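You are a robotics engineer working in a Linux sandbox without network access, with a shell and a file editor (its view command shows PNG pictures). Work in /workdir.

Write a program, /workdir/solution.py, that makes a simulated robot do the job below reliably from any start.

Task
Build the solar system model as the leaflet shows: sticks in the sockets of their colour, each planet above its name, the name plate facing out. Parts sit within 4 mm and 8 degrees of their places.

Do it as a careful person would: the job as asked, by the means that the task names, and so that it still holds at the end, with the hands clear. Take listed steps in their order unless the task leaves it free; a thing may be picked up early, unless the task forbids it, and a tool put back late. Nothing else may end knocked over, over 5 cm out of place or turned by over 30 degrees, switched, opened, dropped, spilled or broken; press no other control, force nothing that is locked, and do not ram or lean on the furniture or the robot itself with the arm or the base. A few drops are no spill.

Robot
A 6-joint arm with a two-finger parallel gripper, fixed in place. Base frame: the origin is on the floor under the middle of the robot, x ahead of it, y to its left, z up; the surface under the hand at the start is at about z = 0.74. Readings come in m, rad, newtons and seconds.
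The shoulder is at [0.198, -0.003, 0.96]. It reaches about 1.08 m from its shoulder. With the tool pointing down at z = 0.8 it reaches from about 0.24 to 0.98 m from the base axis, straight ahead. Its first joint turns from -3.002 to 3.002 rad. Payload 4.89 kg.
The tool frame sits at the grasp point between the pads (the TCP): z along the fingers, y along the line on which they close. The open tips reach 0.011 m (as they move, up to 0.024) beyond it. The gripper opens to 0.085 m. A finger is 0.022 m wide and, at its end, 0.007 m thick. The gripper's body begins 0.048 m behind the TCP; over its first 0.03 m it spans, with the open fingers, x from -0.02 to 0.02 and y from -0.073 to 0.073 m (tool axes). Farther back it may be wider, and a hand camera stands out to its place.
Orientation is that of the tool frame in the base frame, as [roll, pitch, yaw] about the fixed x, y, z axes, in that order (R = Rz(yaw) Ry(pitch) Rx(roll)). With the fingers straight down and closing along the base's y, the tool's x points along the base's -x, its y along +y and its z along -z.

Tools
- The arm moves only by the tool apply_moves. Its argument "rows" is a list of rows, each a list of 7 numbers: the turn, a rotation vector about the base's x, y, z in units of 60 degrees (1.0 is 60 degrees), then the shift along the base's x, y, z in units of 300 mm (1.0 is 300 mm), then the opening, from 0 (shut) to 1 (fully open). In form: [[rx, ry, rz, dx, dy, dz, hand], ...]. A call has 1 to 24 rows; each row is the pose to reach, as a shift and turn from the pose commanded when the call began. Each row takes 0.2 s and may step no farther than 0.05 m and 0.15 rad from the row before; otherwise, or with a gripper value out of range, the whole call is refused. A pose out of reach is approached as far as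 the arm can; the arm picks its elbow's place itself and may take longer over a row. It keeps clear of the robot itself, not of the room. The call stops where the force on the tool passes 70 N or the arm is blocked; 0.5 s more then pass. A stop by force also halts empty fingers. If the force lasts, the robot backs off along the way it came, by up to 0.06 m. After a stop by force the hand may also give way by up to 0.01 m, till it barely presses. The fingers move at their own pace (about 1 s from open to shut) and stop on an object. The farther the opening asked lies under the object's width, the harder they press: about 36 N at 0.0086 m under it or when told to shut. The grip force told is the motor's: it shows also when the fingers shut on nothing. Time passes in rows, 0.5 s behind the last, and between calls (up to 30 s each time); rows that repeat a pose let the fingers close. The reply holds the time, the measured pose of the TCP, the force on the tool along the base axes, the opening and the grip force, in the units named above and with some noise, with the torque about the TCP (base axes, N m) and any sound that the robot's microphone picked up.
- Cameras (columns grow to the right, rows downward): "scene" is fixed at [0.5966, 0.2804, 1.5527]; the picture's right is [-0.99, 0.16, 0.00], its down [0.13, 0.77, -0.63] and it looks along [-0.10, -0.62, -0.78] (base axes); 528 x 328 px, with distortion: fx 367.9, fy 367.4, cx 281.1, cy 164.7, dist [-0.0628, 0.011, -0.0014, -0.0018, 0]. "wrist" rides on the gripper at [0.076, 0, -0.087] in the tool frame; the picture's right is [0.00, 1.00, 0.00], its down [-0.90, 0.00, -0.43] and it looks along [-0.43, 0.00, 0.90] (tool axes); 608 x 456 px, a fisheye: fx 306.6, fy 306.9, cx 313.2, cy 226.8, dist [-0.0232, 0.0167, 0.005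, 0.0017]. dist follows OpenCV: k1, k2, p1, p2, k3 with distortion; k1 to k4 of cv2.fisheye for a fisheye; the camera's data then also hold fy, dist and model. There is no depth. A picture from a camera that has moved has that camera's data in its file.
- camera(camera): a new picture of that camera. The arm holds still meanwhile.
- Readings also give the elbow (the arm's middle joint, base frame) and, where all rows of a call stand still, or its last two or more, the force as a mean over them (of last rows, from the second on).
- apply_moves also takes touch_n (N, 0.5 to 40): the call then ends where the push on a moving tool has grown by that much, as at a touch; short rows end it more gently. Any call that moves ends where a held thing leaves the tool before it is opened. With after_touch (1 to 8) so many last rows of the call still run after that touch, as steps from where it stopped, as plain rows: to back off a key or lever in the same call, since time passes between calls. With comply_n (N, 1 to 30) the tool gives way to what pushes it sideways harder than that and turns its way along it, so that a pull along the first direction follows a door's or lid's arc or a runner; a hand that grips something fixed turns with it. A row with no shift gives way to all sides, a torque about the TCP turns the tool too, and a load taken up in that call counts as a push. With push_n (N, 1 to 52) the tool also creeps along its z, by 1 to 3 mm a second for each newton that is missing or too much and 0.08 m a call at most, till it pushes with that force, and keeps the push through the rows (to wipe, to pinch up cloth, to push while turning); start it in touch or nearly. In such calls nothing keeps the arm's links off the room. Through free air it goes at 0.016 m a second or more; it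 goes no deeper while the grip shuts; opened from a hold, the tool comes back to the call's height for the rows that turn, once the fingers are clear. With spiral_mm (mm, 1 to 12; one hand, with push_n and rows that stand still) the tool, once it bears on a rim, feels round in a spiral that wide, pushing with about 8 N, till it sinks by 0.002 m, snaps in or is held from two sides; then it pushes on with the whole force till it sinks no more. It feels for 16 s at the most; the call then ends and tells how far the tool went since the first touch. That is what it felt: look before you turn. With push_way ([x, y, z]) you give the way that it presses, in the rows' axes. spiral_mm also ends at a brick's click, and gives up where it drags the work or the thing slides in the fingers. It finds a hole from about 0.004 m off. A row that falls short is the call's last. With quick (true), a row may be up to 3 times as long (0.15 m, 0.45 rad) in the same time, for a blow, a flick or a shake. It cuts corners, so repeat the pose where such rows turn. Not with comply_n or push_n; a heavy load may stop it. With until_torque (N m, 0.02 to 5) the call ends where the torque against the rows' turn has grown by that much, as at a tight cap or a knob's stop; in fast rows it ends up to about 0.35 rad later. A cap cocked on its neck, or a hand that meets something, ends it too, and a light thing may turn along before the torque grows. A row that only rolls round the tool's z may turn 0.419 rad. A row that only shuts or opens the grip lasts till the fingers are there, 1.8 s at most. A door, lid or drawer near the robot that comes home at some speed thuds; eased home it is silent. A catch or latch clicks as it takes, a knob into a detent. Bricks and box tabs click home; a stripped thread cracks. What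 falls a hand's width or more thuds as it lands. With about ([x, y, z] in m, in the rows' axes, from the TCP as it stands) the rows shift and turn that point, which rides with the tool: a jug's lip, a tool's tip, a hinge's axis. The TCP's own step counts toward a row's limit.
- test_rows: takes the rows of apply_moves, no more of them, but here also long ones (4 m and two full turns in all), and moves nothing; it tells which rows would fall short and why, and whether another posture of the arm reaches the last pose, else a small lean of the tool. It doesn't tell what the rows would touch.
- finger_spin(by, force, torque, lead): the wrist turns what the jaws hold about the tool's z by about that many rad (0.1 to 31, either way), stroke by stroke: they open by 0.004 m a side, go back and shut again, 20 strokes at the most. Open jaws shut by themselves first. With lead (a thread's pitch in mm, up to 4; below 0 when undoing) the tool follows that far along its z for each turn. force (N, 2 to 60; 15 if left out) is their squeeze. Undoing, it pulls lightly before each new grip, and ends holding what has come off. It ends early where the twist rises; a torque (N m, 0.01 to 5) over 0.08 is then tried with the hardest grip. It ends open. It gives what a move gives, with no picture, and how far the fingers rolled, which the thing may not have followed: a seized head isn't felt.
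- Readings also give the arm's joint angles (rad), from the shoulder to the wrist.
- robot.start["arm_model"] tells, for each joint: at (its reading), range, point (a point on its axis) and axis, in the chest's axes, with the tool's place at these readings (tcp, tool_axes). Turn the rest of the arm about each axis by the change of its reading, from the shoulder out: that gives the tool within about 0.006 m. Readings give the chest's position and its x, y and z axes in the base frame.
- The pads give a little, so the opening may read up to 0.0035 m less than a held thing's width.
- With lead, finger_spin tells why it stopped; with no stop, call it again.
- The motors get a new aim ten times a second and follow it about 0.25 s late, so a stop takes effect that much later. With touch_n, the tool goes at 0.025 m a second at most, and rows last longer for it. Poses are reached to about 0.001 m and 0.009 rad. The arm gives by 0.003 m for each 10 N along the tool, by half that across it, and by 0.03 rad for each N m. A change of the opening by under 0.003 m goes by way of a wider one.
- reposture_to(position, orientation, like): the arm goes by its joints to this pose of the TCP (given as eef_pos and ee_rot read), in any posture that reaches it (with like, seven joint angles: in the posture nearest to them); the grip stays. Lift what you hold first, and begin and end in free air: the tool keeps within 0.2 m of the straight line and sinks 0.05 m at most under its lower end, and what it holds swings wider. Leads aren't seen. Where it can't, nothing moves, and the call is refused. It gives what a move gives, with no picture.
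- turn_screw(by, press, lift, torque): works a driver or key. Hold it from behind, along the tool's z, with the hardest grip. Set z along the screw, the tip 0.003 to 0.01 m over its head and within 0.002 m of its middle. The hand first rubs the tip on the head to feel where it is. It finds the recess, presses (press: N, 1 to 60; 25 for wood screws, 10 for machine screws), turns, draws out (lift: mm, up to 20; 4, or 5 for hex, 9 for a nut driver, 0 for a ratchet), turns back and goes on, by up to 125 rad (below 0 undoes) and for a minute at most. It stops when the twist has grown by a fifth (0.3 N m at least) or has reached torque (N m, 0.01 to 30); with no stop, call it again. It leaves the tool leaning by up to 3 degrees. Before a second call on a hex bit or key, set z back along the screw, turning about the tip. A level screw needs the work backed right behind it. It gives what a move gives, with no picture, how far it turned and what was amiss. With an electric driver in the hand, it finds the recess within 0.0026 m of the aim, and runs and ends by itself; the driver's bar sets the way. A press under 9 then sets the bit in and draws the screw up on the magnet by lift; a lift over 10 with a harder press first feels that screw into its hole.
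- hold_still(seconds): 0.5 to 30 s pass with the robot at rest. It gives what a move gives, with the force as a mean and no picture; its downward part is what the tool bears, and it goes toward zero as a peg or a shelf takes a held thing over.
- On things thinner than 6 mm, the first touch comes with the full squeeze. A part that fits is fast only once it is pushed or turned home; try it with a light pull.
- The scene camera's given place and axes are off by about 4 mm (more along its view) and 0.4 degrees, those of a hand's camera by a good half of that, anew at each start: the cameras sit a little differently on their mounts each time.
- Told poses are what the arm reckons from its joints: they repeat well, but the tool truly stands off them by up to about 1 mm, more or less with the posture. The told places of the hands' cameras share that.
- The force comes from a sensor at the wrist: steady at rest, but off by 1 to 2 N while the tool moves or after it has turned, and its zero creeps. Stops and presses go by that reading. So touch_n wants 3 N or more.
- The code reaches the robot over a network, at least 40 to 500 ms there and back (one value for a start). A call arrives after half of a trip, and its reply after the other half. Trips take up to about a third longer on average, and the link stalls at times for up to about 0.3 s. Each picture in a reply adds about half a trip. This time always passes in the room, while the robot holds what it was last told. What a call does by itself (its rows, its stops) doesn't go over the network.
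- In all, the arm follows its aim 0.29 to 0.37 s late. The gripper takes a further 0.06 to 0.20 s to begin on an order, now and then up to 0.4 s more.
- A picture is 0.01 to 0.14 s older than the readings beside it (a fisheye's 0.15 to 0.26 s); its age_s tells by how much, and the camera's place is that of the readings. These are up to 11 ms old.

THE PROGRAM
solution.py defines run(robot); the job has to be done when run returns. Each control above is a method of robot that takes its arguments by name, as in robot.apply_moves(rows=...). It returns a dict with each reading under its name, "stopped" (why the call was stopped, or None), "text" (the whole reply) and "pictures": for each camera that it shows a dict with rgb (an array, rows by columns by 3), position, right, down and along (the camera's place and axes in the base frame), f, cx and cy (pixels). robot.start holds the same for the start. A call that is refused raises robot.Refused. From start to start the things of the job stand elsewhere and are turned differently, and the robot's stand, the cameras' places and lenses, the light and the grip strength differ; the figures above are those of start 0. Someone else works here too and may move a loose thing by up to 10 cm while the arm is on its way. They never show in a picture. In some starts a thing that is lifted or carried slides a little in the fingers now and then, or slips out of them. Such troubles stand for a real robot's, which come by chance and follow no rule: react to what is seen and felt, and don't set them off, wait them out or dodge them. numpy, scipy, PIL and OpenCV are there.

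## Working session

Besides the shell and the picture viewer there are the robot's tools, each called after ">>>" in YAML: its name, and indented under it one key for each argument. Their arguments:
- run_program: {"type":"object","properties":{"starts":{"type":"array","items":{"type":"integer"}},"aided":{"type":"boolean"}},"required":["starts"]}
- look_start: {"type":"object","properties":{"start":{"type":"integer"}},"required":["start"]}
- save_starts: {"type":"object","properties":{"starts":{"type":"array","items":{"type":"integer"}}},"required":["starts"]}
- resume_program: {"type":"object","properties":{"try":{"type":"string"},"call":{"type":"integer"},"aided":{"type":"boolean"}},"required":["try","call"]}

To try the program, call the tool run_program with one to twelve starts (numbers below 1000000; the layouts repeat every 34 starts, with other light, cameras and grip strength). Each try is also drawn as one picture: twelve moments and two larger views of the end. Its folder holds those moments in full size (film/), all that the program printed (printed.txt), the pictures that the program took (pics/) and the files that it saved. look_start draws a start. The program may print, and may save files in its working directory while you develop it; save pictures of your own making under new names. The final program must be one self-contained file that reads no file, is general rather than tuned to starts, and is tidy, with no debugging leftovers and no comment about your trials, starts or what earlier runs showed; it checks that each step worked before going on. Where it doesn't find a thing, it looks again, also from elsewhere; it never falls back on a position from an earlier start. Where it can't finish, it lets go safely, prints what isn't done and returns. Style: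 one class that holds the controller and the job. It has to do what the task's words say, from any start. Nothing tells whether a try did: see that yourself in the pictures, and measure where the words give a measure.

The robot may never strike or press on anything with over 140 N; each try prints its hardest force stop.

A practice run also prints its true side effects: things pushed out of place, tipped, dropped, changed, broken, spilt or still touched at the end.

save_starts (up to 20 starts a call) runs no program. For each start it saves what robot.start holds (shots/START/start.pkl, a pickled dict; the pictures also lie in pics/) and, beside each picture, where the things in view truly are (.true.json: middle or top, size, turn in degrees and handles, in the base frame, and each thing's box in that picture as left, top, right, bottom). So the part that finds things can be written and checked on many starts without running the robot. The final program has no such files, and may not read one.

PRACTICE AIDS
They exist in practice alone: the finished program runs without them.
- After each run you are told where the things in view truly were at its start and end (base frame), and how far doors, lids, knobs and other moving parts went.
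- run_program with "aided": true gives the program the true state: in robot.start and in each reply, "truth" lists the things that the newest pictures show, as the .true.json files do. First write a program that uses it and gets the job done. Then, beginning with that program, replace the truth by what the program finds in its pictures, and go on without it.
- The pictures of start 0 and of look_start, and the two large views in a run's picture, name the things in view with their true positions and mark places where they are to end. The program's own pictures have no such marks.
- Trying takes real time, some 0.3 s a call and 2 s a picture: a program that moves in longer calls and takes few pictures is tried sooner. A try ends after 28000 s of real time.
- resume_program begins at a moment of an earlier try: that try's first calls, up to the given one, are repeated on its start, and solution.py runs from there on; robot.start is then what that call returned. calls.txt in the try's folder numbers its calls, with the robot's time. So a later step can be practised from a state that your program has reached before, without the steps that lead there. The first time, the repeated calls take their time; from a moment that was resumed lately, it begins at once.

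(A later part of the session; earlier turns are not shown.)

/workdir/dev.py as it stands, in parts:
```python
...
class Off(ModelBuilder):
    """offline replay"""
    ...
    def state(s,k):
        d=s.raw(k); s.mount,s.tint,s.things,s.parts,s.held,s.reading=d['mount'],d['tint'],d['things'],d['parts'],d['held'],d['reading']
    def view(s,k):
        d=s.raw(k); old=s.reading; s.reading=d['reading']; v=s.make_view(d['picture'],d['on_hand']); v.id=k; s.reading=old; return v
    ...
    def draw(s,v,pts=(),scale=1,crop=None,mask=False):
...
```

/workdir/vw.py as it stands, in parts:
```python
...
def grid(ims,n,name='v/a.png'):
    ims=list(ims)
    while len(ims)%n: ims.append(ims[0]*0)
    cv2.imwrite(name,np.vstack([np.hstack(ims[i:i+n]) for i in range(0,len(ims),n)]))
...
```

```bash
cd /workdir; grep "===\|DROP\|lost\|nudge\|clear away" runs/021_start50/log.txt | grep -v "install" | cut -c1-120; echo; grep "===\|DROP\|lost\|nudge\|clear away" runs/021_start12/log.txt | grep -v "install" | cut -c1-120
```

```text
[81s v16] === end red stick of Mars True real 80
[110s v19] === end red stick of Mercury True real 145
[141s v22] === end yellow stick of Earth True real 173
[176s v25] === end yellow stick of Venus True real 198
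[202s v28] === end green stick of Saturn True real 220
[233s v31] === end green stick of Jupiter True real 245
[265s v34] === end blue stick of Neptune True real 272
[293s v37] === end blue stick of Uranus True real 295
[353s v45] === end Mars True real 347
[381s v49] DROP Mercury [ 0.1718 -0.4749  0.8198]
[381s v49] lost Mercury [ 0.1718 -0.4749  0.8198]
[524s v71] === end Mercury True real 510
[562s v76] === end Earth True real 538
[587s v79] DROP Venus [ 0.5669 -0.3001  0.8924]
[587s v79] lost Venus [ 0.5669 -0.3001  0.8924]
[729s v98] === end Venus True real 663
[822s v115] === end Saturn True real 733
[848s v118] DROP Jupiter [ 0.5646 -0.3614  0.9262]
[848s v118] lost Jupiter [ 0.5646 -0.3614  0.9262]
[919s v131] === end Jupiter True real 805
[953s v136] === end Neptune True real 831
[976s v139] DROP Uranus [ 0.4394 -0.2786  0.9389]
[976s v139] lost Uranus [ 0.4394 -0.2786  0.9389]
[1080s v155] === end Uranus True real 924
[1101s v156] DROP ring [ 0.5972 -0.1563  0.9309]
[1101s v156] lost ring [ 0.5972 -0.1563  0.9309]
[1187s v170] === end ring True real 1011
[1205s v171] DROP white stick of Sun [ 0.6041 -0.2228  0.997 ]
[1205s v171] lost white stick of Sun [ 0.6041 -0.2228  0.997 ]
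[1309s v188] === end white stick of Sun True real 1104
[1335s v191] DROP Sun [ 0.5903 -0.2435  0.9727]
[1335s v191] lost Sun [ 0.5903 -0.2435  0.9727]
[1512s v216] === end Sun True real 1257
[1557s v222] DROP name plate [ 0.5185 -0.1435  0.8756]
[1557s v222] lost name plate [ 0.5185 -0.1435  0.8756]
[1676s v241] === end name plate True real 1387

[82s v16] === end red stick of Mars True real 92
[115s v19] === end red stick of Mercury True real 156
[144s v22] === end yellow stick of Earth True real 179
[178s v25] === end yellow stick of Venus True real 204
[205s v28] === end green stick of Saturn True real 226
[235s v31] === end green stick of Jupiter True real 251
[264s v34] === end blue stick of Neptune True real 275
[292s v37] === end blue stick of Uranus True real 296
[371s v51] === end Mars True real 381
[418s v57] DROP Mercury [ 0.5317 -0.2783  0.9291]
[418s v57] lost Mercury [ 0.5317 -0.2783  0.9291]
[765s v101] === end Mercury True real 690
[794s v106] === end Earth True real 714
[819s v109] DROP Venus [ 0.4965 -0.4159  0.8884]
[819s v109] lost Venus [ 0.4965 -0.4159  0.8884]
[986s v131] === end Venus True real 858
[1020s v136] === end Saturn True real 884
[1043s v139] DROP Jupiter [ 0.5275 -0.4721  0.9263]
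[1043s v139] lost Jupiter [ 0.5275 -0.4721  0.9263]
[1172s v158] === end Jupiter True real 992
[1206s v163] === end Neptune True real 1019
[1228s v166] DROP Uranus [ 0.4265 -0.4367  0.9339]
[1228s v166] lost Uranus [ 0.4265 -0.4367  0.9339]
[1362s v185] === end Uranus True real 1136
[1381s v186] DROP ring [ 0.5261 -0.2742  0.9295]
[1381s v186] lost ring [ 0.5261 -0.2742  0.9295]
[1469s v202] === end ring True real 1226
[1486s v203] DROP white stick of Sun [ 0.6332 -0.2746  0.997 ]
[1486s v203] lost white stick of Sun [ 0.6332 -0.2746  0.997 ]
[1539s v216] clear away ring
[1632s v225] === end white stick of Sun True real 1366
[1689s v233] === end ring True real 1414
[1715s v236] DROP Sun [ 0.5567 -0.332   0.9712]
[1715s v236] lost Sun [ 0.5567 -0.332   0.9712]
[2094s v276] === end Sun True real 1739
[2134s v282] DROP name plate [ 0.4679 -0.2558  0.8751]
[2134s v282] lost name plate [ 0.4679 -0.2558  0.8751]
[2583s v376] === end name plate False real 2120
[2996s v463] === end name plate False real 2424
[3413s v550] === end name plate False real 2738
```

View /workdir/runs/021_start12/film.png

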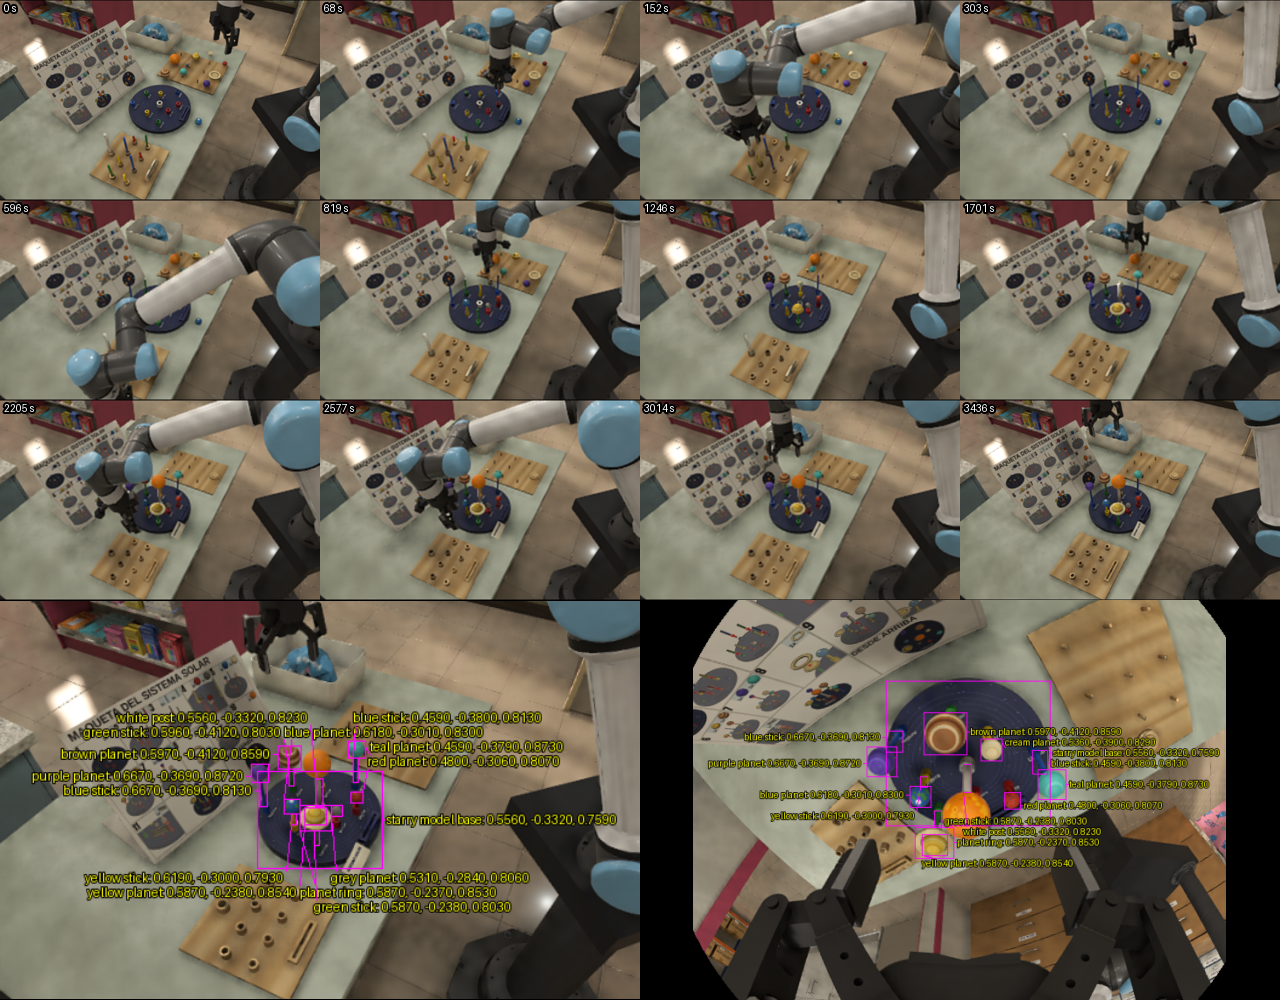

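```bash
cd /workdir && awk '/=== install name plate/{n++} n==1' runs/021_start12/log.txt | grep -v "\] find \|unreachable" | cut -c1-170 | head -90
```

```text
[2094s v276] === install name plate
[2117s v281]   shape name plate 5 [ 0.6629 -0.0519  0.7637] [0.0042 0.0045 1.    ] 0.8227 0.5875
[2117s v281]   shape name plate 5 [ 0.6629 -0.0519  0.7637] [0.0047 0.003  1.    ] 0.8159 0.5865
[2117s v281]   shape name plate 5 [ 0.663  -0.052   0.7638] [ 0.0044 -0.0115 -0.9999] 0.8244 0.5911
[2117s v281]     ink [0.0739 0.285  0.1    0.0487]
[2121s v281] grip name plate [ 0.663  -0.0519  0.7931] (array([0., 0., 0.]), np.float64(-2.2874069798185177)) room 0.0091 gap 0.0170 direct True [ 0.0069 -0.0017 -1.    ]
[2121s v282]   hover [ 0.6627 -0.0523  0.7637] [-0.0003 -0.0004  0.    ] [0.0032 0.0064 1.    ] 1.0000 0.6658
[2125s v282]   at grip [-0.0009  0.0001 -0.0006] [-0.6, -0.2, 0.2]
[2126s v282]   shut 0.0048 [0.1, -0.6, 0.3]
[2134s v282] DROP name plate [ 0.4679 -0.2558  0.8751]
[2134s v282] lost name plate [ 0.4679 -0.2558  0.8751]
[2139s v283] check name plate [ 0.     -0.0003  0.0001] [0.0028 0.     1.    ] 0.6280 0.0014
[2146s v284] check name plate [ 0.0032 -0.0054 -0.0004] [ 0.0197 -0.0056  0.9998] 0.3728 0.0057
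[2152s v285] check name plate [0.002  0.0013 0.0002] [-0.0053 -0.0006  1.    ] 0.5791 -0.0553
[2184s v293]    candidate name plate [ 0.5255 -0.1958  0.755 ] 0.3423 0.4040 0.1162 0.1853
[2184s v293]    candidate name plate [ 0.5122 -0.2255  0.7641] 0.2135 0.3045 0.0995 0.0953
[2184s v293]    candidate name plate [ 0.4809 -0.1982  0.7559] 0.2098 0.4016 0.1508 0.1448
[2184s v293]    candidate name plate [ 0.5371 -0.1688  0.7597] 0.1795 0.3565 0.0390 0.0779
[2184s v293]    candidate name plate [ 0.5303 -0.1983  0.7455] 0.4057 0.4719 0.2751 0.3213
[2184s v293]    candidate name plate [ 0.487  -0.1925  0.7525] 0.2445 0.3444 0.1513 0.1363
[2184s v293]    candidate name plate [ 0.5152 -0.2199  0.7692] 0.2361 0.4325 0.1525 0.1680
[2184s v293]    candidate name plate [ 0.5129 -0.1711  0.7499] 0.1963 0.3925 0.1010 0.1167
[2184s v293]    candidate name plate [ 0.5189 -0.1881  0.7553] 0.4855 0.4573 0.3089 0.3633
[2184s v293]    candidate name plate [ 0.4927 -0.1871  0.7528] 0.2466 0.4309 0.1935 0.1896
[2184s v293]    candidate name plate [ 0.5154 -0.2145  0.7615] 0.2225 0.3572 0.1474 0.1321
[2184s v293]    candidate name plate [ 0.5452 -0.1865  0.7466] 0.2119 0.5165 0.1868 0.2059
[2184s v293]    candidate name plate [ 0.5195 -0.1872  0.7511] 0.6146 0.5368 0.3920 0.5404
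[2184s v293]    candidate name plate [ 0.4944 -0.1888  0.7513] 0.2537 0.3630 0.1125 0.1329
[2184s v293]    candidate name plate [ 0.522  -0.2129  0.7539] 0.2456 0.4644 0.2147 0.2138
[2184s v293]    candidate name plate [ 0.5392 -0.165   0.7476] 0.2221 0.2349 0.1049 0.0768
[2184s v293]    candidate name plate [ 0.5195 -0.1868  0.7507] 0.5967 0.6611 0.5554 0.7617
[2184s v293]    candidate name plate [ 0.4947 -0.1843  0.7448] 0.2497 0.3334 0.1863 0.1454
[2184s v293]    candidate name plate [ 0.521  -0.2128  0.7558] 0.2383 0.4143 0.1946 0.1793
[2184s v293]    candidate name plate [ 0.534  -0.1724  0.7456] 0.2257 0.3775 0.1699 0.1493
[2213s v298]   shape name plate 5 [ 0.5196 -0.1876  0.7528] [ 0.7252 -0.5954  0.3458] 0.7082 0.5699
[2213s v298]   shape name plate 5 [ 0.5196 -0.1877  0.7528] [ 0.7254 -0.5951  0.3458] 0.7047 0.5700
[2213s v298]   shape name plate 5 [ 0.5196 -0.1877  0.7528] [-0.7247  0.5956 -0.3466] 0.7047 0.5699
[2213s v298]     ink [0.1    0.2944 0.1    0.09  ]
[2245s v306]    candidate name plate [ 0.5092 -0.1822  0.753 ] 0.3753 0.4097 0.3508 0.2975
[2245s v306]    candidate name plate [ 0.5238 -0.1585  0.7588] 0.2193 0.3858 0.0570 0.1066
[2245s v306]    candidate name plate [ 0.5247 -0.2084  0.7803] 0.2144 0.3081 0.0320 0.0759
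[2245s v306]    candidate name plate [ 0.5552 -0.1786  0.7501] 0.2063 0.4665 0.2598 0.2174
[2245s v306]    candidate name plate [ 0.5154 -0.1849  0.7474] 0.4315 0.4900 0.4095 0.4121
[2245s v306]    candidate name plate [ 0.4889 -0.1936  0.7579] 0.2366 0.3448 0.1432 0.1310
[2245s v306]    candidate name plate [ 0.5209 -0.2168  0.7687] 0.2349 0.5196 0.1325 0.1909
[2245s v306]    candidate name plate [ 0.5458 -0.1856  0.7492] 0.2275 0.4148 0.1578 0.1599
[2245s v306]    candidate name plate [ 0.5193 -0.1873  0.7502] 0.5215 0.4413 0.3849 0.4000
[2245s v306]    candidate name plate [ 0.5483 -0.1858  0.7483] 0.2672 0.4755 0.2656 0.2533
[2245s v306]    candidate name plate [ 0.517  -0.159   0.7572] 0.2550 0.3959 0.2092 0.1838
[2245s v306]    candidate name plate [ 0.4925 -0.1893  0.7518] 0.2519 0.3431 0.1768 0.1471
[2245s v306]    candidate name plate [ 0.5195 -0.1872  0.7513] 0.6791 0.6271 0.4572 0.7126
[2245s v306]    candidate name plate [ 0.5462 -0.1853  0.746 ] 0.2626 0.4164 0.2501 0.2135
[2245s v306]    candidate name plate [ 0.5181 -0.1632  0.7486] 0.2591 0.3720 0.1854 0.1653
[2245s v306]    candidate name plate [ 0.4927 -0.1888  0.7497] 0.2589 0.3488 0.1914 0.1571
[2245s v306]    candidate name plate [ 0.5197 -0.1874  0.75  ] 0.6643 0.7045 0.5845 0.8798
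[2245s v306]    candidate name plate [ 0.5429 -0.1897  0.7451] 0.2603 0.4922 0.2579 0.2551
[2245s v306]    candidate name plate [ 0.4929 -0.188   0.7446] 0.2593 0.2586 0.0745 0.0863
[2245s v306]    candidate name plate [ 0.5162 -0.2159  0.757 ] 0.2533 0.3106 0.1597 0.1283
[2276s v311]   shape name plate 5 [ 0.5195 -0.1877  0.7529] [-0.7303  0.5901 -0.3441] 0.7015 0.5642
[2276s v311]   shape name plate 5 [ 0.5196 -0.1877  0.7529] [-0.7297  0.5908 -0.3442] 0.7082 0.5637
[2276s v311]   shape name plate 5 [ 0.5196 -0.1878  0.753 ] [-0.7281  0.5929 -0.3439] 0.7661 0.5739
[2276s v311]     ink [0.1    0.0944 0.1    0.2781]
[2306s v319]    candidate name plate [ 0.5196 -0.1878  0.7514] 0.3548 0.5958 0.3869 0.4419
[2306s v319]    candidate name plate [ 0.5248 -0.1595  0.7603] 0.2298 0.3759 0.1225 0.1324
[2306s v319]    candidate name plate [ 0.4996 -0.2044  0.7534] 0.2240 0.3726 0.0892 0.1167
[2306s v319]    candidate name plate [ 0.5545 -0.1794  0.7541] 0.2099 0.4618 0.2669 0.2202
[2306s v319]    candidate name plate [ 0.5161 -0.1845  0.7497] 0.4260 0.4626 0.3916 0.3782
[2306s v319]    candidate name plate [ 0.4855 -0.1966  0.7504] 0.2305 0.4093 0.1590 0.1594
[2306s v319]    candidate name plate [ 0.5464 -0.1852  0.7504] 0.2301 0.4076 0.1987 0.1748
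[2306s v319]    candidate name plate [ 0.5209 -0.2185  0.7671] 0.2228 0.4693 0.1100 0.1562
[2306s v319]    candidate name plate [ 0.5192 -0.1867  0.7493] 0.5124 0.4345 0.3893 0.3918
[2306s v319]    candidate name plate [ 0.5489 -0.1861  0.7502] 0.2704 0.5109 0.2641 0.2730
[2306s v319]    candidate name plate [ 0.4909 -0.1895  0.756 ] 0.2485 0.3218 0.1961 0.1431
[2306s v319]    candidate name plate [ 0.5195 -0.2161  0.7646] 0.2421 0.4541 0.1714 0.1877
[2306s v319]    candidate name plate [ 0.5197 -0.1871  0.752 ] 0.6645 0.6217 0.4450 0.6898
[2306s v319]    candidate name plate [ 0.5474 -0.1855  0.7491] 0.2673 0.4457 0.2330 0.2230
[2306s v319]    candidate name plate [ 0.5179 -0.1611  0.7439] 0.2547 0.3388 0.1419 0.1344
[2306s v319]    candidate name plate [ 0.4934 -0.1886  0.7513] 0.2521 0.3535 0.2354 0.1723
[2306s v319]    candidate name plate [ 0.5201 -0.1874  0.751 ] 0.6478 0.7722 0.5885 0.9547
[2306s v319]    candidate name plate [ 0.5465 -0.1859  0.7462] 0.2596 0.3696 0.2529 0.1895
[2306s v319]    candidate name plate [ 0.4899 -0.1929  0.7406] 0.2523 0.3068 0.0615 0.0963
[2306s v319]    candidate name plate [ 0.5176 -0.1628  0.7447] 0.2445 0.3626 0.1273 0.1348
[2338s v324]   shape name plate 5 [ 0.5198 -0.1873  0.7529] [-0.7283  0.5908 -0.3472] 0.7200 0.5471
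[2338s v324]   shape name plate 5 [ 0.5198 -0.1873  0.7529] [-0.7285  0.5906 -0.3472] 0.7288 0.5462
[2338s v324]   shape name plate 5 [ 0.5198 -0.1875  0.7529] [-0.7266  0.5921 -0.3486] 0.8185 0.5443
[2338s v324]     ink [0.1    0.1151 0.1    0.287 ]
[2367s v332]    candidate name plate [ 0.5109 -0.181   0.7521] 0.3625 0.4701 0.3381 0.3293
[2367s v332]    candidate name plate [ 0.5255 -0.1607  0.756 ] 0.2218 0.3383 0.1918 0.1399
[2367s v332]    candidate name plate [ 0.5382 -0.189   0.7522] 0.2096 0.5310 0.1774 0.2056
[2367s v332]    candidate name plate [ 0.5008 -0.2082  0.7538] 0.2086 0.3839 0.1241 0.1277
```

```bash
cd /workdir && cat > t18.py <<'E'
from dev import *
import vw,sys
run=sys.argv[1]; ks=list(map(int,sys.argv[2].split(','))); o=Off(run); ims=[]
c=np.array(eval(sys.argv[3])) if len(sys.argv)>3 else None
for k in ks:
    o.state(k); v=o.view(k); ims.append(o.draw(v,[],2,(c,400)) if c is not None else o.draw(v))
vw.grid(ims,3 if c is not None else 2)
E
python3 t18.py 021_start12 282,283,284,285,286,287 "(0.47,-0.25,0.76)"
```

```text
(no output)
```

View /workdir/v/a.png

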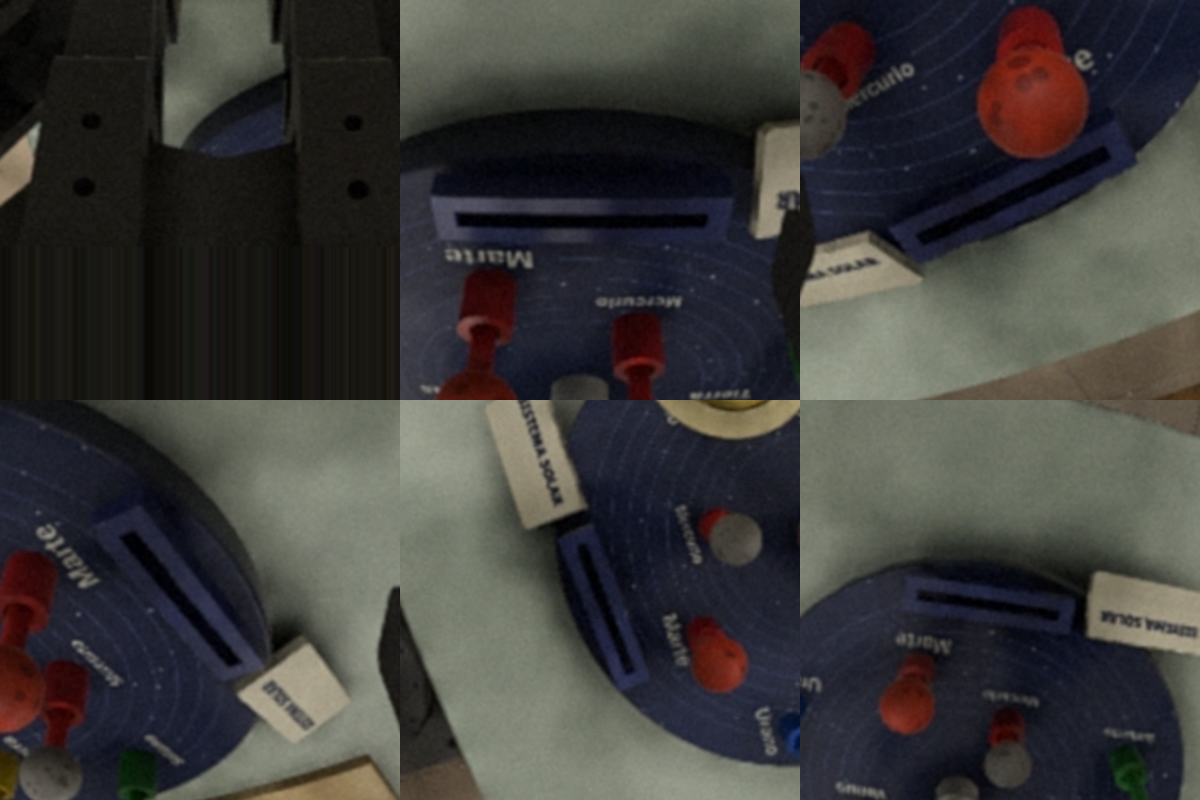

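```bash
cd /workdir && awk '/=== install Mercury/{n=1} /=== end Mercury/{n=0} n==1' runs/021_start12/log.txt | grep -v "\] find \|unreachable\|candidate\|marks\|at grip\|  base " | cut -c1-170; awk '/=== install Sun/{n=1} /=== end Sun/{n=0} n==1' runs/021_start12/log.txt | grep -v "\] find \|unreachable\|candidate\|marks\|at grip\|  base " | cut -c1-170
```

```text
[371s v51] === install Mercury
[375s v52]   refit Mercury 1 [ 0.3413 -0.5632  0.7564] [0. 0. 1.] False 0.7671 0.2337
[377s v53]   refit Mercury 2 [ 0.3417 -0.5635  0.7551] [0. 0. 1.] False 0.8391 0.3438
[383s v54]   refit Mercury 3 [ 0.3417 -0.5636  0.755 ] [0. 0. 1.] False 0.8087 0.3923
[394s v55]   refit Mercury 4 [ 0.3415 -0.5634  0.7552] [0. 0. 1.] False 0.7821 0.3935
[399s v56]   refit Mercury 5 [ 0.3415 -0.5634  0.7555] [0. 0. 1.] False 0.8209 0.3564
[404s v56] grip Mercury [ 0.3415 -0.5581  0.7755] (array([-0.2618,  0.    ,  0.    ]), np.float64(-1.5707963267948966)) room 0.0061 gap 0.0340 direct True [-0.2588  0.   
[404s v57]   hover [ 0.3417 -0.5634  0.7555] [ 0.0003  0.     -0.    ] [0. 0. 1.] 0.7758 0.3158
[410s v57]   shut 0.0212 [0.0, -0.2, 0.3]
[418s v57] DROP Mercury [ 0.5317 -0.2783  0.9291]
[418s v57] lost Mercury [ 0.5317 -0.2783  0.9291]
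[453s v66]   refit Mercury 1 [ 0.4637 -0.3608  0.7677] [-0.0203 -0.7009 -0.713 ] True 0.8333 0.3650
[456s v67]   refit Mercury 2 [ 0.4639 -0.3609  0.7677] [-0.0203 -0.7009 -0.713 ] True 0.8109 0.2661
[470s v67] grip Mercury [ 0.4659 -0.3543  0.7867] (array([-0.3344,  0.1001,  0.    ]), np.float64(1.2799990180695282)) room 0.0039 gap 0.0340 direct False [ 0.5878 -0.   
[470s v68]   hover [ 0.4638 -0.3604  0.7677] [-0.0002  0.0005  0.    ] [-0.0203 -0.7009 -0.713 ] 0.8696 0.2876
[474s v68]   shut 0.0208 [-0.3, 0.1, 0.5]
[484s v68] set down Mercury [0.796  0.0679 0.7674] (array([-0.6188,  0.1091,  0.    ]), np.float64(1.3962634015954634)) 0.0400
[488s v68]   down [-0.0007  0.0002 -0.0001] [-0.4, 0.2, 0.4]
[495s v69]   refit Mercury 1 [0.7926 0.0517 0.7493] [ 0.0251 -0.8646 -0.5018] False 0.3443 0.0151
[495s v69]   refit Mercury 1 [0.7927 0.0369 0.749 ] [ 0.0251  0.6483 -0.761 ] True 0.8125 0.4813
[497s v70]   refit Mercury 2 [0.7925 0.037  0.7494] [ 0.0041  0.5719 -0.8203] True 0.8772 0.4086
[502s v70] grip Mercury [0.7926 0.0456 0.7678] (array([-0.4363,  0.0031,  0.    ]), np.float64(1.5636148111000876)) room 0.0293 gap 0.0340 direct False [-0.5736  0.     -
[502s v71]   hover [0.7926 0.0365 0.7494] [ 0.0001 -0.0005 -0.    ] [ 0.0041  0.5719 -0.8203] 0.7708 0.3827
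[506s v71]   shut 0.0208 [0.1, 0.1, 0.2]
[512s v71] set down Mercury [0.8023 0.0487 0.7672] (array([0.3927, 0.4679, 0.    ]), np.float64(2.443460952792061)) 0.0303
[516s v71]   down [-0.0004  0.0001  0.0001] [-0.3, 0.6, 0.0]
[522s v72]   refit Mercury 1 [0.797  0.0499 0.7498] [-0.7598  0.6441  0.0882] False 0.3024 0.0305
[522s v72]   refit Mercury 1 [0.7869 0.0681 0.7492] [-0.3271  0.313  -0.8917] True 0.7984 0.6708
[524s v73]   refit Mercury 2 [0.7872 0.0681 0.7501] [-0.3925  0.339  -0.855 ] True 0.8097 0.4705
[528s v73] grip Mercury [0.7796 0.0747 0.7677] (array([-0.3422, -0.3963,  0.    ]), np.float64(2.429233008801856)) room 0.0342 gap 0.0340 direct False [-0.5736  0.     -0
[528s v74]   hover [0.7875 0.0681 0.7501] [ 0.0002  0.     -0.    ] [-0.3925  0.339  -0.855 ] 0.6614 0.5239
[533s v74]   shut 0.0212 [-0.4, 0.8, 0.2]
[538s v74] set down Mercury [0.7825 0.0686 0.7672] (array([0.3927, 0.4679, 0.    ]), np.float64(2.443460952792061)) 0.0299
[542s v74]   down [-0.0001  0.0001  0.0001] [0.3, 0.4, -0.4]
[548s v75]   refit Mercury 1 [0.7781 0.0742 0.7508] [-0.7606  0.6396  0.1118] False 0.4342 0.0532
[548s v75]   refit Mercury 1 [0.7609 0.0805 0.7496] [-0.2019  0.3369 -0.9197] True 0.6709 0.4288
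[550s v76]   refit Mercury 2 [0.761  0.0804 0.7502] [-0.1951  0.3966 -0.897 ] True 0.7410 0.3501
[555s v76] grip Mercury [0.7566 0.0895 0.7677] (array([-0.4698, -0.2311,  0.    ]), np.float64(2.027996908206763)) room 0.0386 gap 0.0340 direct False [-0.5736  0.     -0
[555s v77]   hover [0.7607 0.0806 0.7501] [-0.0003  0.0002 -0.    ] [-0.1951  0.3966 -0.897 ] 0.8958 0.4406
[560s v77]   shut 0.0212 [-0.6, 0.1, 0.5]
[565s v77] set down Mercury [0.7829 0.0682 0.767 ] (array([0.3927, 0.4679, 0.    ]), np.float64(2.443460952792061)) 0.0297
[570s v77]   down [ 0.0002 -0.0007  0.0004] [-0.2, 1.2, -0.5]
[576s v78]   refit Mercury 1 [0.7725 0.0712 0.7494] [-0.766   0.6423  0.0267] False 0.6677 0.5987
[578s v79]   refit Mercury 2 [0.7725 0.0713 0.7496] [-0.6935  0.7202 -0.019 ] True 0.8128 0.4720
[582s v79] grip Mercury [0.7713 0.072  0.7663] (array([-0.045 , -0.0747,  0.    ]), np.float64(2.599160337310074)) room 0.0337 gap 0.0340 direct False [-0.2079  0.     -0
[582s v80]   hover [0.7727 0.0716 0.7496] [ 0.0002  0.0003 -0.    ] [-0.6935  0.7202 -0.019 ] 0.6891 0.4997
[587s v80]   shut 0.0216 [0.3, 0.1, 0.3]
[591s v80] set down Mercury [0.7768 0.0733 0.7673] (array([0.1346, 0.1604, 0.    ]), np.float64(2.443460952792061)) 0.0387
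[594s v80]   down [-0.0003 -0.001   0.0001] [0.6, 0.4, 0.0]
[600s v81]   refit Mercury 1 [0.7727 0.0784 0.752 ] [-0.546   0.7942  0.2668] False 0.2375 0.0116
[600s v81]   refit Mercury 1 [0.7524 0.0995 0.7492] [0. 0. 1.] False 0.5863 0.6169
[602s v82]   refit Mercury 2 [0.7526 0.0991 0.7499] [0. 0. 1.] False 0.7578 0.5352
[612s v83]   refit Mercury 3 [0.7524 0.0993 0.7497] [ 0.3662 -0.7132 -0.5977] True 0.7990 0.4380
[617s v83] grip Mercury [0.7563 0.0918 0.7678] (array([0.3881, 0.1993, 0.    ]), np.float64(-1.0963857785169142)) room 0.0311 gap 0.0340 direct False [-0.454  0.    -0.89
[617s v84]   hover [0.7525 0.0994 0.7496] [ 0.      0.0001 -0.    ] [ 0.3662 -0.7132 -0.5977] 0.7500 0.4452
[622s v84]   shut 0.0220 [0.3, -0.4, 0.3]
[626s v84] set down Mercury [0.7694 0.0836 0.7691] (array([-0.4081, -0.2356,  0.    ]), np.float64(-1.0471975511965974)) 0.0400
[630s v84]   down [ 0.      0.0002 -0.001 ] [-0.1, -0.2, 0.5]
[636s v85]   refit Mercury 1 [0.7733 0.0774 0.749 ] [ 0.4855 -0.8342  0.2617] False 0.4348 0.0125
[636s v85]   refit Mercury 1 [0.7879 0.0546 0.7487] [-0.0379  0.2716 -0.9617] True 0.6514 0.3543
[639s v86]   refit Mercury 2 [0.7878 0.0551 0.7498] [-0.0011  0.2193 -0.9757] True 0.7114 0.3715
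[642s v86] grip Mercury [0.7878 0.0654 0.7677] (array([-0.5236, -0.0026,  0.    ]), np.float64(-1.5659180302827065)) room 0.0400 gap 0.0340 direct False [ 0.6293 -0.     
[642s v87]   hover [0.7878 0.0547 0.7498] [-0.0001 -0.0004 -0.    ] [-0.0011  0.2193 -0.9757] 0.7403 0.3205
[647s v87]   shut 0.0212 [-0.4, 0.0, 0.6]
[652s v87] set down Mercury [0.7961 0.0633 0.7674] (array([0.6703, 0.1182, 0.    ]), np.float64(-1.3962634015954638)) 0.0309
[656s v87]   down [ 0.0001 -0.0008 -0.0003] [-0.5, 0.6, 0.5]
[663s v88]   refit Mercury 1 [0.7916 0.073  0.7496] [-0.1673  0.9751 -0.1456] False 0.6504 0.6915
[670s v89]   refit Mercury 2 [0.7917 0.073  0.7492] [-0.3566  0.9323 -0.061 ] True 0.8342 0.5444
[674s v89] grip Mercury [0.7912 0.0744 0.7663] (array([-0.0815, -0.0312,  0.    ]), np.float64(1.9361248489157177)) room 0.0400 gap 0.0340 direct False [-0.2419  0.     -
[674s v90]   hover [0.792  0.0731 0.7492] [ 0.0002  0.0002 -0.    ] [-0.3566  0.9323 -0.061 ] 0.8333 0.5006
[678s v90]   shut 0.0212 [0.2, 0.6, -0.3]
[682s v90] set down Mercury [0.7957 0.0727 0.7674] (array([0.2116, 0.1222, 0.    ]), np.float64(2.0943951023931953)) 0.0400
[686s v90]   down [0.0002 0.0002 0.0002] [-0.1, -0.1, 0.4]
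[692s v91]   refit Mercury 1 [0.7932 0.0746 0.7495] [-0.4883  0.8318  0.2641] False 0.7443 0.6400
[694s v92]   refit Mercury 2 [0.7933 0.0746 0.7497] [-0.324   0.9125  0.2497] True 0.8794 0.5467
[698s v92] grip Mercury [0.7904 0.0826 0.7678] (array([-0.4112, -0.146 ,  0.    ]), np.float64(1.9120052245013202)) room 0.0400 gap 0.0340 direct False [-0.5736  0.     -
[698s v93]   hover [0.7933 0.0747 0.7497] [ 0.      0.0001 -0.    ] [-0.324   0.9125  0.2497] 0.7810 0.7147
[703s v93]   shut 0.0216 [-0.5, 0.0, -0.3]
[708s v93] set down Mercury [0.7998 0.0655 0.7676] (array([0.529 , 0.3054, 0.    ]), np.float64(2.0943951023931953)) 0.0328
[712s v93]   down [-0.0001  0.0001  0.    ] [-0.1, -0.1, -0.6]
[718s v94]   refit Mercury 1 [0.7966 0.0744 0.7481] [0. 0. 1.] False 0.9144 0.7025
[720s v95]   refit Mercury 2 [0.7966 0.0744 0.7479] [0. 0. 1.] False 0.9279 0.6549
[730s v96]   refit Mercury 3 [0.7966 0.0745 0.7477] [0. 0. 1.] False 0.8745 0.6191
[733s v97]   refit Mercury 4 [0.7967 0.0746 0.7475] [0. 0. 1.] False 0.8931 0.5744
[738s v98]   refit Mercury 5 [0.7966 0.0746 0.7474] [0. 0. 1.] False 0.9117 0.5531
[742s v98] grip Mercury [0.7966 0.0746 0.7655] (array([0., 0., 0.]), np.float64(0.2617993877991494)) room 0.0400 gap 0.0340 direct True [ 0.  0. -1.]
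[742s v99]   hover [0.7965 0.0744 0.7473] [-0.0001 -0.0001 -0.    ] [0. 0. 1.] 0.7646 0.6429
[747s v99]   shut 0.0216 [0.3, 0.1, 1.2]
[755s v99] seat Mercury [ 0.5316 -0.2828  0.8227] (array([0., 0., 0.]), np.float64(0.26179938779914935)) room 0.0067
[755s v100]   held [-0.0002 -0.0003  0.0003] [ 0. -0. -0.] 0.6508 0.4539
[755s v100]   support [ 0.0004 -0.0005  0.    ] [ 0.0086 -0.0103  0.9999] 0.7107 0.3187
[758s v100]   over [ 0.0004 -0.0002  0.0022] [ 0.0059 -0.0005  0.    ]
[761s v100]   touch [-0.0005  0.0002 -0.0012] [0.2, 0.4, 0.9]
[765s v101] check Mercury [-0.0008  0.      0.    ] [0. 0. 1.] 0.9375 0.6032
[1689s v233] === install Sun
[1694s v234]   refit Sun 1 [ 0.3992 -0.6056  0.7764] [0. 0. 1.] True 0.9167 0.6502
[1696s v235]   refit Sun 2 [ 0.3995 -0.6054  0.7776] [0. 0. 1.] True 0.8021 0.4548
[1700s v235] grip Sun [ 0.3995 -0.6054  0.7856] (array([0., 0., 0.]), np.float64(-2.0943951023931957)) room 0.0181 gap 0.0680 direct True [ 0.  0. -1.]
[1700s v236]   hover [ 0.3995 -0.6054  0.7776] [-0. -0. -0.] [0. 0. 1.] 0.8958 0.5924
[1706s v236]   shut 0.0528 [-0.3, -0.4, 0.7]
[1715s v236] DROP Sun [ 0.5567 -0.332   0.9712]
[1715s v236] lost Sun [ 0.5567 -0.332   0.9712]
[1718s v237] check Sun [-0.0001  0.0018 -0.0001] [0. 0. 1.] 0.2972 -0.0020
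[1724s v238] check Sun [-0.0031 -0.0019  0.0002] [0. 0. 1.] 0.2864 0.0014
[1732s v239] check Sun [ 0.0014  0.0001 -0.0001] [0. 0. 1.] 0.2515 0.0003
[1772s v248]   refit Sun 1 [ 0.4947 -0.7263  0.7646] [0. 0. 1.] False 0.7879 0.4307
[1780s v249]   refit Sun 2 [ 0.4945 -0.7268  0.7659] [0. 0. 1.] False 0.8272 0.2910
[1785s v250]   refit Sun 3 [ 0.4946 -0.7266  0.766 ] [0. 0. 1.] False 0.8062 0.2479
[1791s v250] grip Sun [ 0.4955 -0.7257  0.7739] (array([-0.1234,  0.1234,  0.    ]), np.float64(-2.356194490192345)) room 0.0128 gap 0.0680 direct True [-0.1736  0.     -
[1791s v251]   hover [ 0.4946 -0.7264  0.766 ] [ 0.      0.0002 -0.    ] [0. 0. 1.] 0.8125 0.2041
[1797s v251]   shut 0.0552 [-0.4, 0.2, 0.6]
[1805s v251] seat Sun [ 0.5572 -0.332   0.9051] (array([-0.1234,  0.1234,  0.    ]), np.float64(-2.356194490192345)) room 0.0215
[1805s v252]   held [-0.0002  0.0004  0.0001] [0. 0. 0.] 0.9412 0.2456
[1805s v252]   support [-0.0004  0.0004  0.    ] [0.0002 0.0009 1.    ] 0.9167 0.5065
[1808s v252]   over [-0.0004  0.0001  0.0029] [0.0008 0.0028 0.0006]
[1810s v252]   touch [ 0.0001 -0.0001  0.0168] [-0.1, 0.1, 0.8]
[1812s v252]   push [-0.0001  0.0001  0.0165] [0.1, 0.0, 6.6]
[1814s v252]   over [0.0012 0.0018 0.0007] [0.0015 0.0035 0.0024]
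[1815s v252]   touch [0.0018 0.0013 0.0169] [0.0, -0.2, 0.9]
[1817s v252]   push [0.0014 0.0011 0.0166] [0.1, 0.5, 6.5]
[1819s v252]   over [-0.0015 -0.0007  0.0007] [-0.0021 -0.0043 -0.0072]
[1820s v252]   touch [-0.0012 -0.001   0.017 ] [0.0, 0.4, 0.9]
[1822s v252]   push [-0.0009 -0.0014  0.0167] [0.0, 0.6, 8.9]
[1824s v252]   over [ 0.0014 -0.001   0.0002] [0.0001 0.0021 0.0028]
[1826s v252]   touch [ 0.0016 -0.0012  0.0168] [-0.4, -0.3, 0.8]
[1828s v252]   push [ 0.0021 -0.0016  0.0166] [0.2, 0.2, 6.9]
[1829s v252]   over [-0.0013  0.0016  0.0009] [ 0.0001  0.0021 -0.0062]
[1831s v252]   touch [-0.0012  0.0014  0.0167] [-0.3, 0.2, 0.2]
[1833s v252]   push [-0.0008  0.0017  0.0164] [-0.6, 0.2, 9.2]
[1835s v252]   over [0.0032 0.0025 0.0006] [-0.0027  0.0022  0.0031]
[1836s v252]   touch [0.0035 0.0025 0.0168] [0.1, 0.1, 0.0]
[1838s v252]   push [0.0037 0.0021 0.0165] [0.0, 0.6, 8.4]
[1840s v252]   over [-0.0031 -0.0027  0.0012] [ 0.0064 -0.0014 -0.0066]
[1841s v252]   touch [-0.0028 -0.0027  0.0168] [0.1, -0.5, 1.0]
[1843s v252]   push [-0.0021 -0.0035  0.0167] [-0.5, -0.2, 6.7]
[1847s v252] seat Sun [ 0.5563 -0.3309  0.9051] (array([-0.1234,  0.1234,  0.    ]), np.float64(-2.356194492450266)) room 0.0212
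[1847s v253]   held [0.     0.0002 0.0005] [ 0. -0.  0.] 0.9143 0.2860
[1847s v253]   support [0.0001 0.0002 0.    ] [0.0005 0.0022 1.    ] 0.8058 0.5914
[1851s v253]   over [ 0.0004 -0.0001  0.003 ] [-0.0043  0.0007 -0.0002]
[1853s v253]   touch [ 0.0004 -0.0006  0.0166] [0.2, -0.5, 0.5]
[1855s v253]   push [0.0003 0.0001 0.016 ] [-0.8, 0.1, 7.0]
[1857s v253]   over [0.0015 0.0011 0.0004] [-0.005 -0.    -0.002]
[1858s v253]   touch [0.0019 0.0009 0.0162] [0.2, 0.1, 0.0]
[1860s v253]   push [0.0025 0.0013 0.016 ] [0.1, 1.3, 7.9]
[1862s v253]   over [-0.001  -0.0019  0.0003] [ 0.0042 -0.0065 -0.0004]
[1863s v253]   touch [-0.0008 -0.0019  0.0163] [-0.5, 0.1, 0.8]
[1865s v253]   push [-0.0007 -0.0023  0.0161] [-0.6, 0.1, 6.8]
[1867s v253]   over [ 0.0014 -0.0015  0.0005] [-0.0027  0.005  -0.0009]
[1868s v253]   touch [ 0.0016 -0.0017  0.0163] [-0.5, 0.8, 1.1]
[1870s v253]   push [ 0.0014 -0.0018  0.0161] [-0.1, 0.7, 6.9]
[1872s v253]   over [-0.0013  0.0017  0.0005] [ 0.0021 -0.0071  0.009 ]
[1874s v253]   touch [-0.0012  0.0014  0.0163] [-0.4, 0.2, 1.6]
[1876s v253]   push [-0.0007  0.0009  0.016 ] [-0.7, 0.1, 9.1]
[1878s v253]   over [0.0027 0.003  0.0005] [ 0.0036  0.0028 -0.0034]
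[1879s v253]   touch [0.0032 0.0026 0.0163] [0.1, -0.6, 0.6]
[1881s v253]   push [0.0033 0.0027 0.016 ] [-0.1, 0.1, 8.5]
[1883s v253]   over [-0.0026 -0.0022  0.0001] [ 0.0008  0.0014 -0.0029]
[1884s v253]   touch [-0.0027 -0.0024  0.0163] [-0.6, -0.4, -0.2]
[1886s v253]   push [-0.0028 -0.0021  0.0161] [-0.5, -0.4, 6.5]
[1896s v253] set down Sun [0.7944 0.0569 0.7764] (array([-0.1122,  0.1337,  0.    ]), np.float64(-2.443460952792061)) 0.0400
[1900s v253]   down [ 0.0002 -0.     -0.0027] [0.4, -0.8, 0.2]
[1906s v254]   refit Sun 1 [0.794  0.0557 0.7647] [0. 0. 1.] False 0.9375 0.5616
[1908s v255]   refit Sun 2 [0.7945 0.0557 0.7661] [-0.829   0.358   0.4297] False 0.8333 0.3125
[1912s v256]   refit Sun 3 [0.7945 0.0557 0.7661] [-0.829   0.358   0.4297] False 0.8681 0.2474
[1917s v257]   refit Sun 4 [0.7945 0.0558 0.7662] [-0.829   0.358   0.4297] False 0.8073 0.2270
[1921s v258]   refit Sun 5 [0.7944 0.0558 0.766 ] [-0.829   0.358   0.4297] False 0.8125 0.2395
[1928s v258] grip Sun [0.7938 0.056  0.774 ] (array([-0.0346, -0.0801,  0.    ]), np.float64(-0.4076020418489554)) room 0.0282 gap 0.0680 direct False [ 0.866 -0.    -0.5
[1928s v259]   hover [0.7942 0.0559 0.7659] [-0.0002  0.0001 -0.    ] [-0.829   0.358   0.4297] 0.7917 0.3108
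[1934s v259]   shut 0.0548 [-0.2, 0.0, 0.2]
[1941s v259] set down Sun [0.7974 0.0618 0.7722] (array([-0.9069,  0.5236,  0.    ]), np.float64(1.0471975511965979)) 0.0400
[1944s v259]   down [ 0.     -0.     -0.0011] [0.1, 0.3, 0.4]
[1951s v260]   refit Sun 1 [0.7961 0.0601 0.7637] [ 0.4238  0.2873 -0.859 ] True 0.3796 0.0347
[1951s v260]   refit Sun 1 [0.8074 0.0687 0.764 ] [ 0.7793  0.4882 -0.393 ] True 0.8958 0.4273
[1954s v261]   refit Sun 2 [0.8071 0.0682 0.7653] [ 0.8143  0.475  -0.3337] True 0.8958 0.2101
[1957s v261] grip Sun [0.8071 0.0682 0.7733] (array([0., 0., 0.]), np.float64(0.5280718099121086)) room 0.0400 gap 0.0680 direct False [-0.5736  0.     -0.8192]
[1957s v262]   hover [0.8069 0.0682 0.7652] [-0.0002 -0.     -0.    ] [ 0.8143  0.475  -0.3337] 0.8333 0.2851
[1964s v262]   shut 0.0532 [-0.2, 0.1, 0.5]
[1968s v262] set down Sun [0.7899 0.0743 0.7744] (array([ 0.2089, -0.574 ,  0.    ]), np.float64(0.34906585039886584)) 0.0386
[1972s v262]   down [-0.0004 -0.0003 -0.0021] [-0.3, 0.3, 0.2]
[1978s v263]   refit Sun 1 [0.8004 0.0759 0.7638] [ 0.6177  0.1678 -0.7683] True 0.4460 0.0508
[1978s v263]   refit Sun 1 [0.8095 0.0807 0.7634] [ 0.8693  0.3107 -0.3843] True 0.8333 0.4531
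[1980s v264]   refit Sun 2 [0.8086 0.0804 0.7655] [ 0.8657  0.3602 -0.3477] True 0.8021 0.1961
[1984s v264] grip Sun [0.8092 0.0808 0.7735] (array([-0.0532,  0.0691,  0.    ]), np.float64(0.656125830846189)) room 0.0400 gap 0.0680 direct False [-0.5299  0.     -0.8
[1984s v265]   hover [0.8088 0.08   0.7655] [ 0.0002 -0.0004 -0.    ] [ 0.8657  0.3602 -0.3477] 0.8542 0.3024
[1990s v265]   shut 0.0548 [0.7, -0.1, 0.3]
[1994s v265] set down Sun [0.7899 0.0743 0.7743] (array([ 0.191 , -0.5248,  0.    ]), np.float64(0.349065850398866)) 0.0400
[1998s v265]   down [ 0.0003 -0.0005 -0.0018] [0.1, 0.1, 0.6]
[2004s v266]   refit Sun 1 [0.8013 0.0802 0.7636] [0.9603 0.095  0.2621] False 0.8750 0.4662
[2007s v267]   refit Sun 2 [0.8006 0.08   0.7656] [ 0.9878  0.1531 -0.0283] True 0.8854 0.2092
[2016s v267] grip Sun [0.8046 0.0806 0.7725] (array([-0.0802,  0.5174,  0.    ]), np.float64(-2.9877903843821105)) room 0.0400 gap 0.0680 direct False [ 0.866 -0.    -0.5
[2016s v268]   hover [0.8008 0.0799 0.7656] [ 0.0002 -0.0001 -0.    ] [ 0.9878  0.1531 -0.0283] 0.8750 0.3674
[2022s v268]   shut 0.0536 [-0.1, -0.6, 0.5]
[2034s v268] set down Sun [0.7976 0.0822 0.7719] (array([-0.9069,  0.5236,  0.    ]), np.float64(1.0471975511965979)) 0.0400
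[2038s v268]   down [-0.0001  0.     -0.0015] [0.1, 0.3, 0.0]
[2045s v269]   refit Sun 1 [0.7954 0.0752 0.7635] [0. 0. 1.] False 0.9167 0.5539
[2047s v270]   refit Sun 2 [0.795  0.0748 0.7655] [0. 0. 1.] False 0.8438 0.2598
[2051s v271]   refit Sun 3 [0.7951 0.0749 0.7655] [0. 0. 1.] False 0.8472 0.2507
[2060s v272]   refit Sun 4 [0.7952 0.0748 0.7657] [0. 0. 1.] False 0.8594 0.2096
[2064s v273]   refit Sun 5 [0.7952 0.0748 0.7657] [0. 0. 1.] False 0.8583 0.2057
[2067s v273] grip Sun [0.7952 0.0748 0.7737] (array([0., 0., 0.]), np.float64(-0.7853981633974485)) room 0.0400 gap 0.0680 direct True [ 0.  0. -1.]
[2067s v274]   hover [0.795  0.0751 0.7656] [-0.0002  0.0003 -0.0001] [0. 0. 1.] 0.8750 0.3012
[2074s v274]   shut 0.0548 [-0.2, -0.3, -0.1]
[2082s v274] seat Sun [ 0.556  -0.3318  0.905 ] (array([0., 0., 0.]), np.float64(-0.7853981633974485)) room 0.0215
[2082s v275]   held [ 0.     -0.0005  0.0005] [-0. -0. -0.] 0.7647 0.1508
[2082s v275]   support [-0.0002  0.      0.    ] [-0.0008  0.0019  1.    ] 0.8431 0.6457
[2086s v275]   over [ 0.0001 -0.0002  0.0032] [0.0017 0.004  0.    ]
[2089s v275]   touch [ 0.0003 -0.0004 -0.0002] [0.2, -0.3, 0.5]
[2094s v276] check Sun [ 0.0004 -0.0003  0.0001] [0. 0. 1.] 0.9792 0.4367
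```

```bash
cd /workdir && for r in 021_start12 021_start50 020_start47 019_start41 018_start3; do grep -A1 "grip .*stick" runs/$r/log.txt | grep hover | head -8 | sed 's/.*\] \[\(.*\)\] \[.*/\1/' | tr '\n' '|'; echo; done; python3 t18.py 021_start12 277,278,279,280,281,282 "(0.70,-0.1,0.76)"
```

```text
 0.0005  0.0009 -0.    | 0.0002  0.001  -0.    |0.0009 0.0005 0.    | 0.0008 -0.0011 -0.    | 0.0005 -0.0011 -0.    | 0.001  -0.0015 -0.    | 0.0008 -0.0011 -0.    | 0.001  -0.0008 -0.    |
 0.0009 -0.0003  0.    | 0.0003  0.0002 -0.    | 0.0007 -0.0001  0.    | 0.0005 -0.0006  0.    | 0.0003 -0.0008 -0.    | 0.0005 -0.0012 -0.    | 0.0007 -0.001  -0.    | 0.0004 -0.0007 -0.    |
 0.0012 -0.0004 -0.    |0.0008 0.0001 0.    | 0.0016 -0.0002  0.    |0.     0.0005 0.    |-0.0003  0.0001  0.    |-0.0001 -0.0005  0.    |
-0.001   0.0001  0.    |0.0001 0.     0.    | 0.004  -0.0003  0.    | 0.004  -0.0002  0.    |-0.0002  0.0001 -0.    | 0.0001 -0.0001 -0.    |-0.0006 -0.0003  0.    |-0.0002 -0.0002 -0.    |
-0.0008 -0.     -0.    |0.0004 0.0008 0.    |
```

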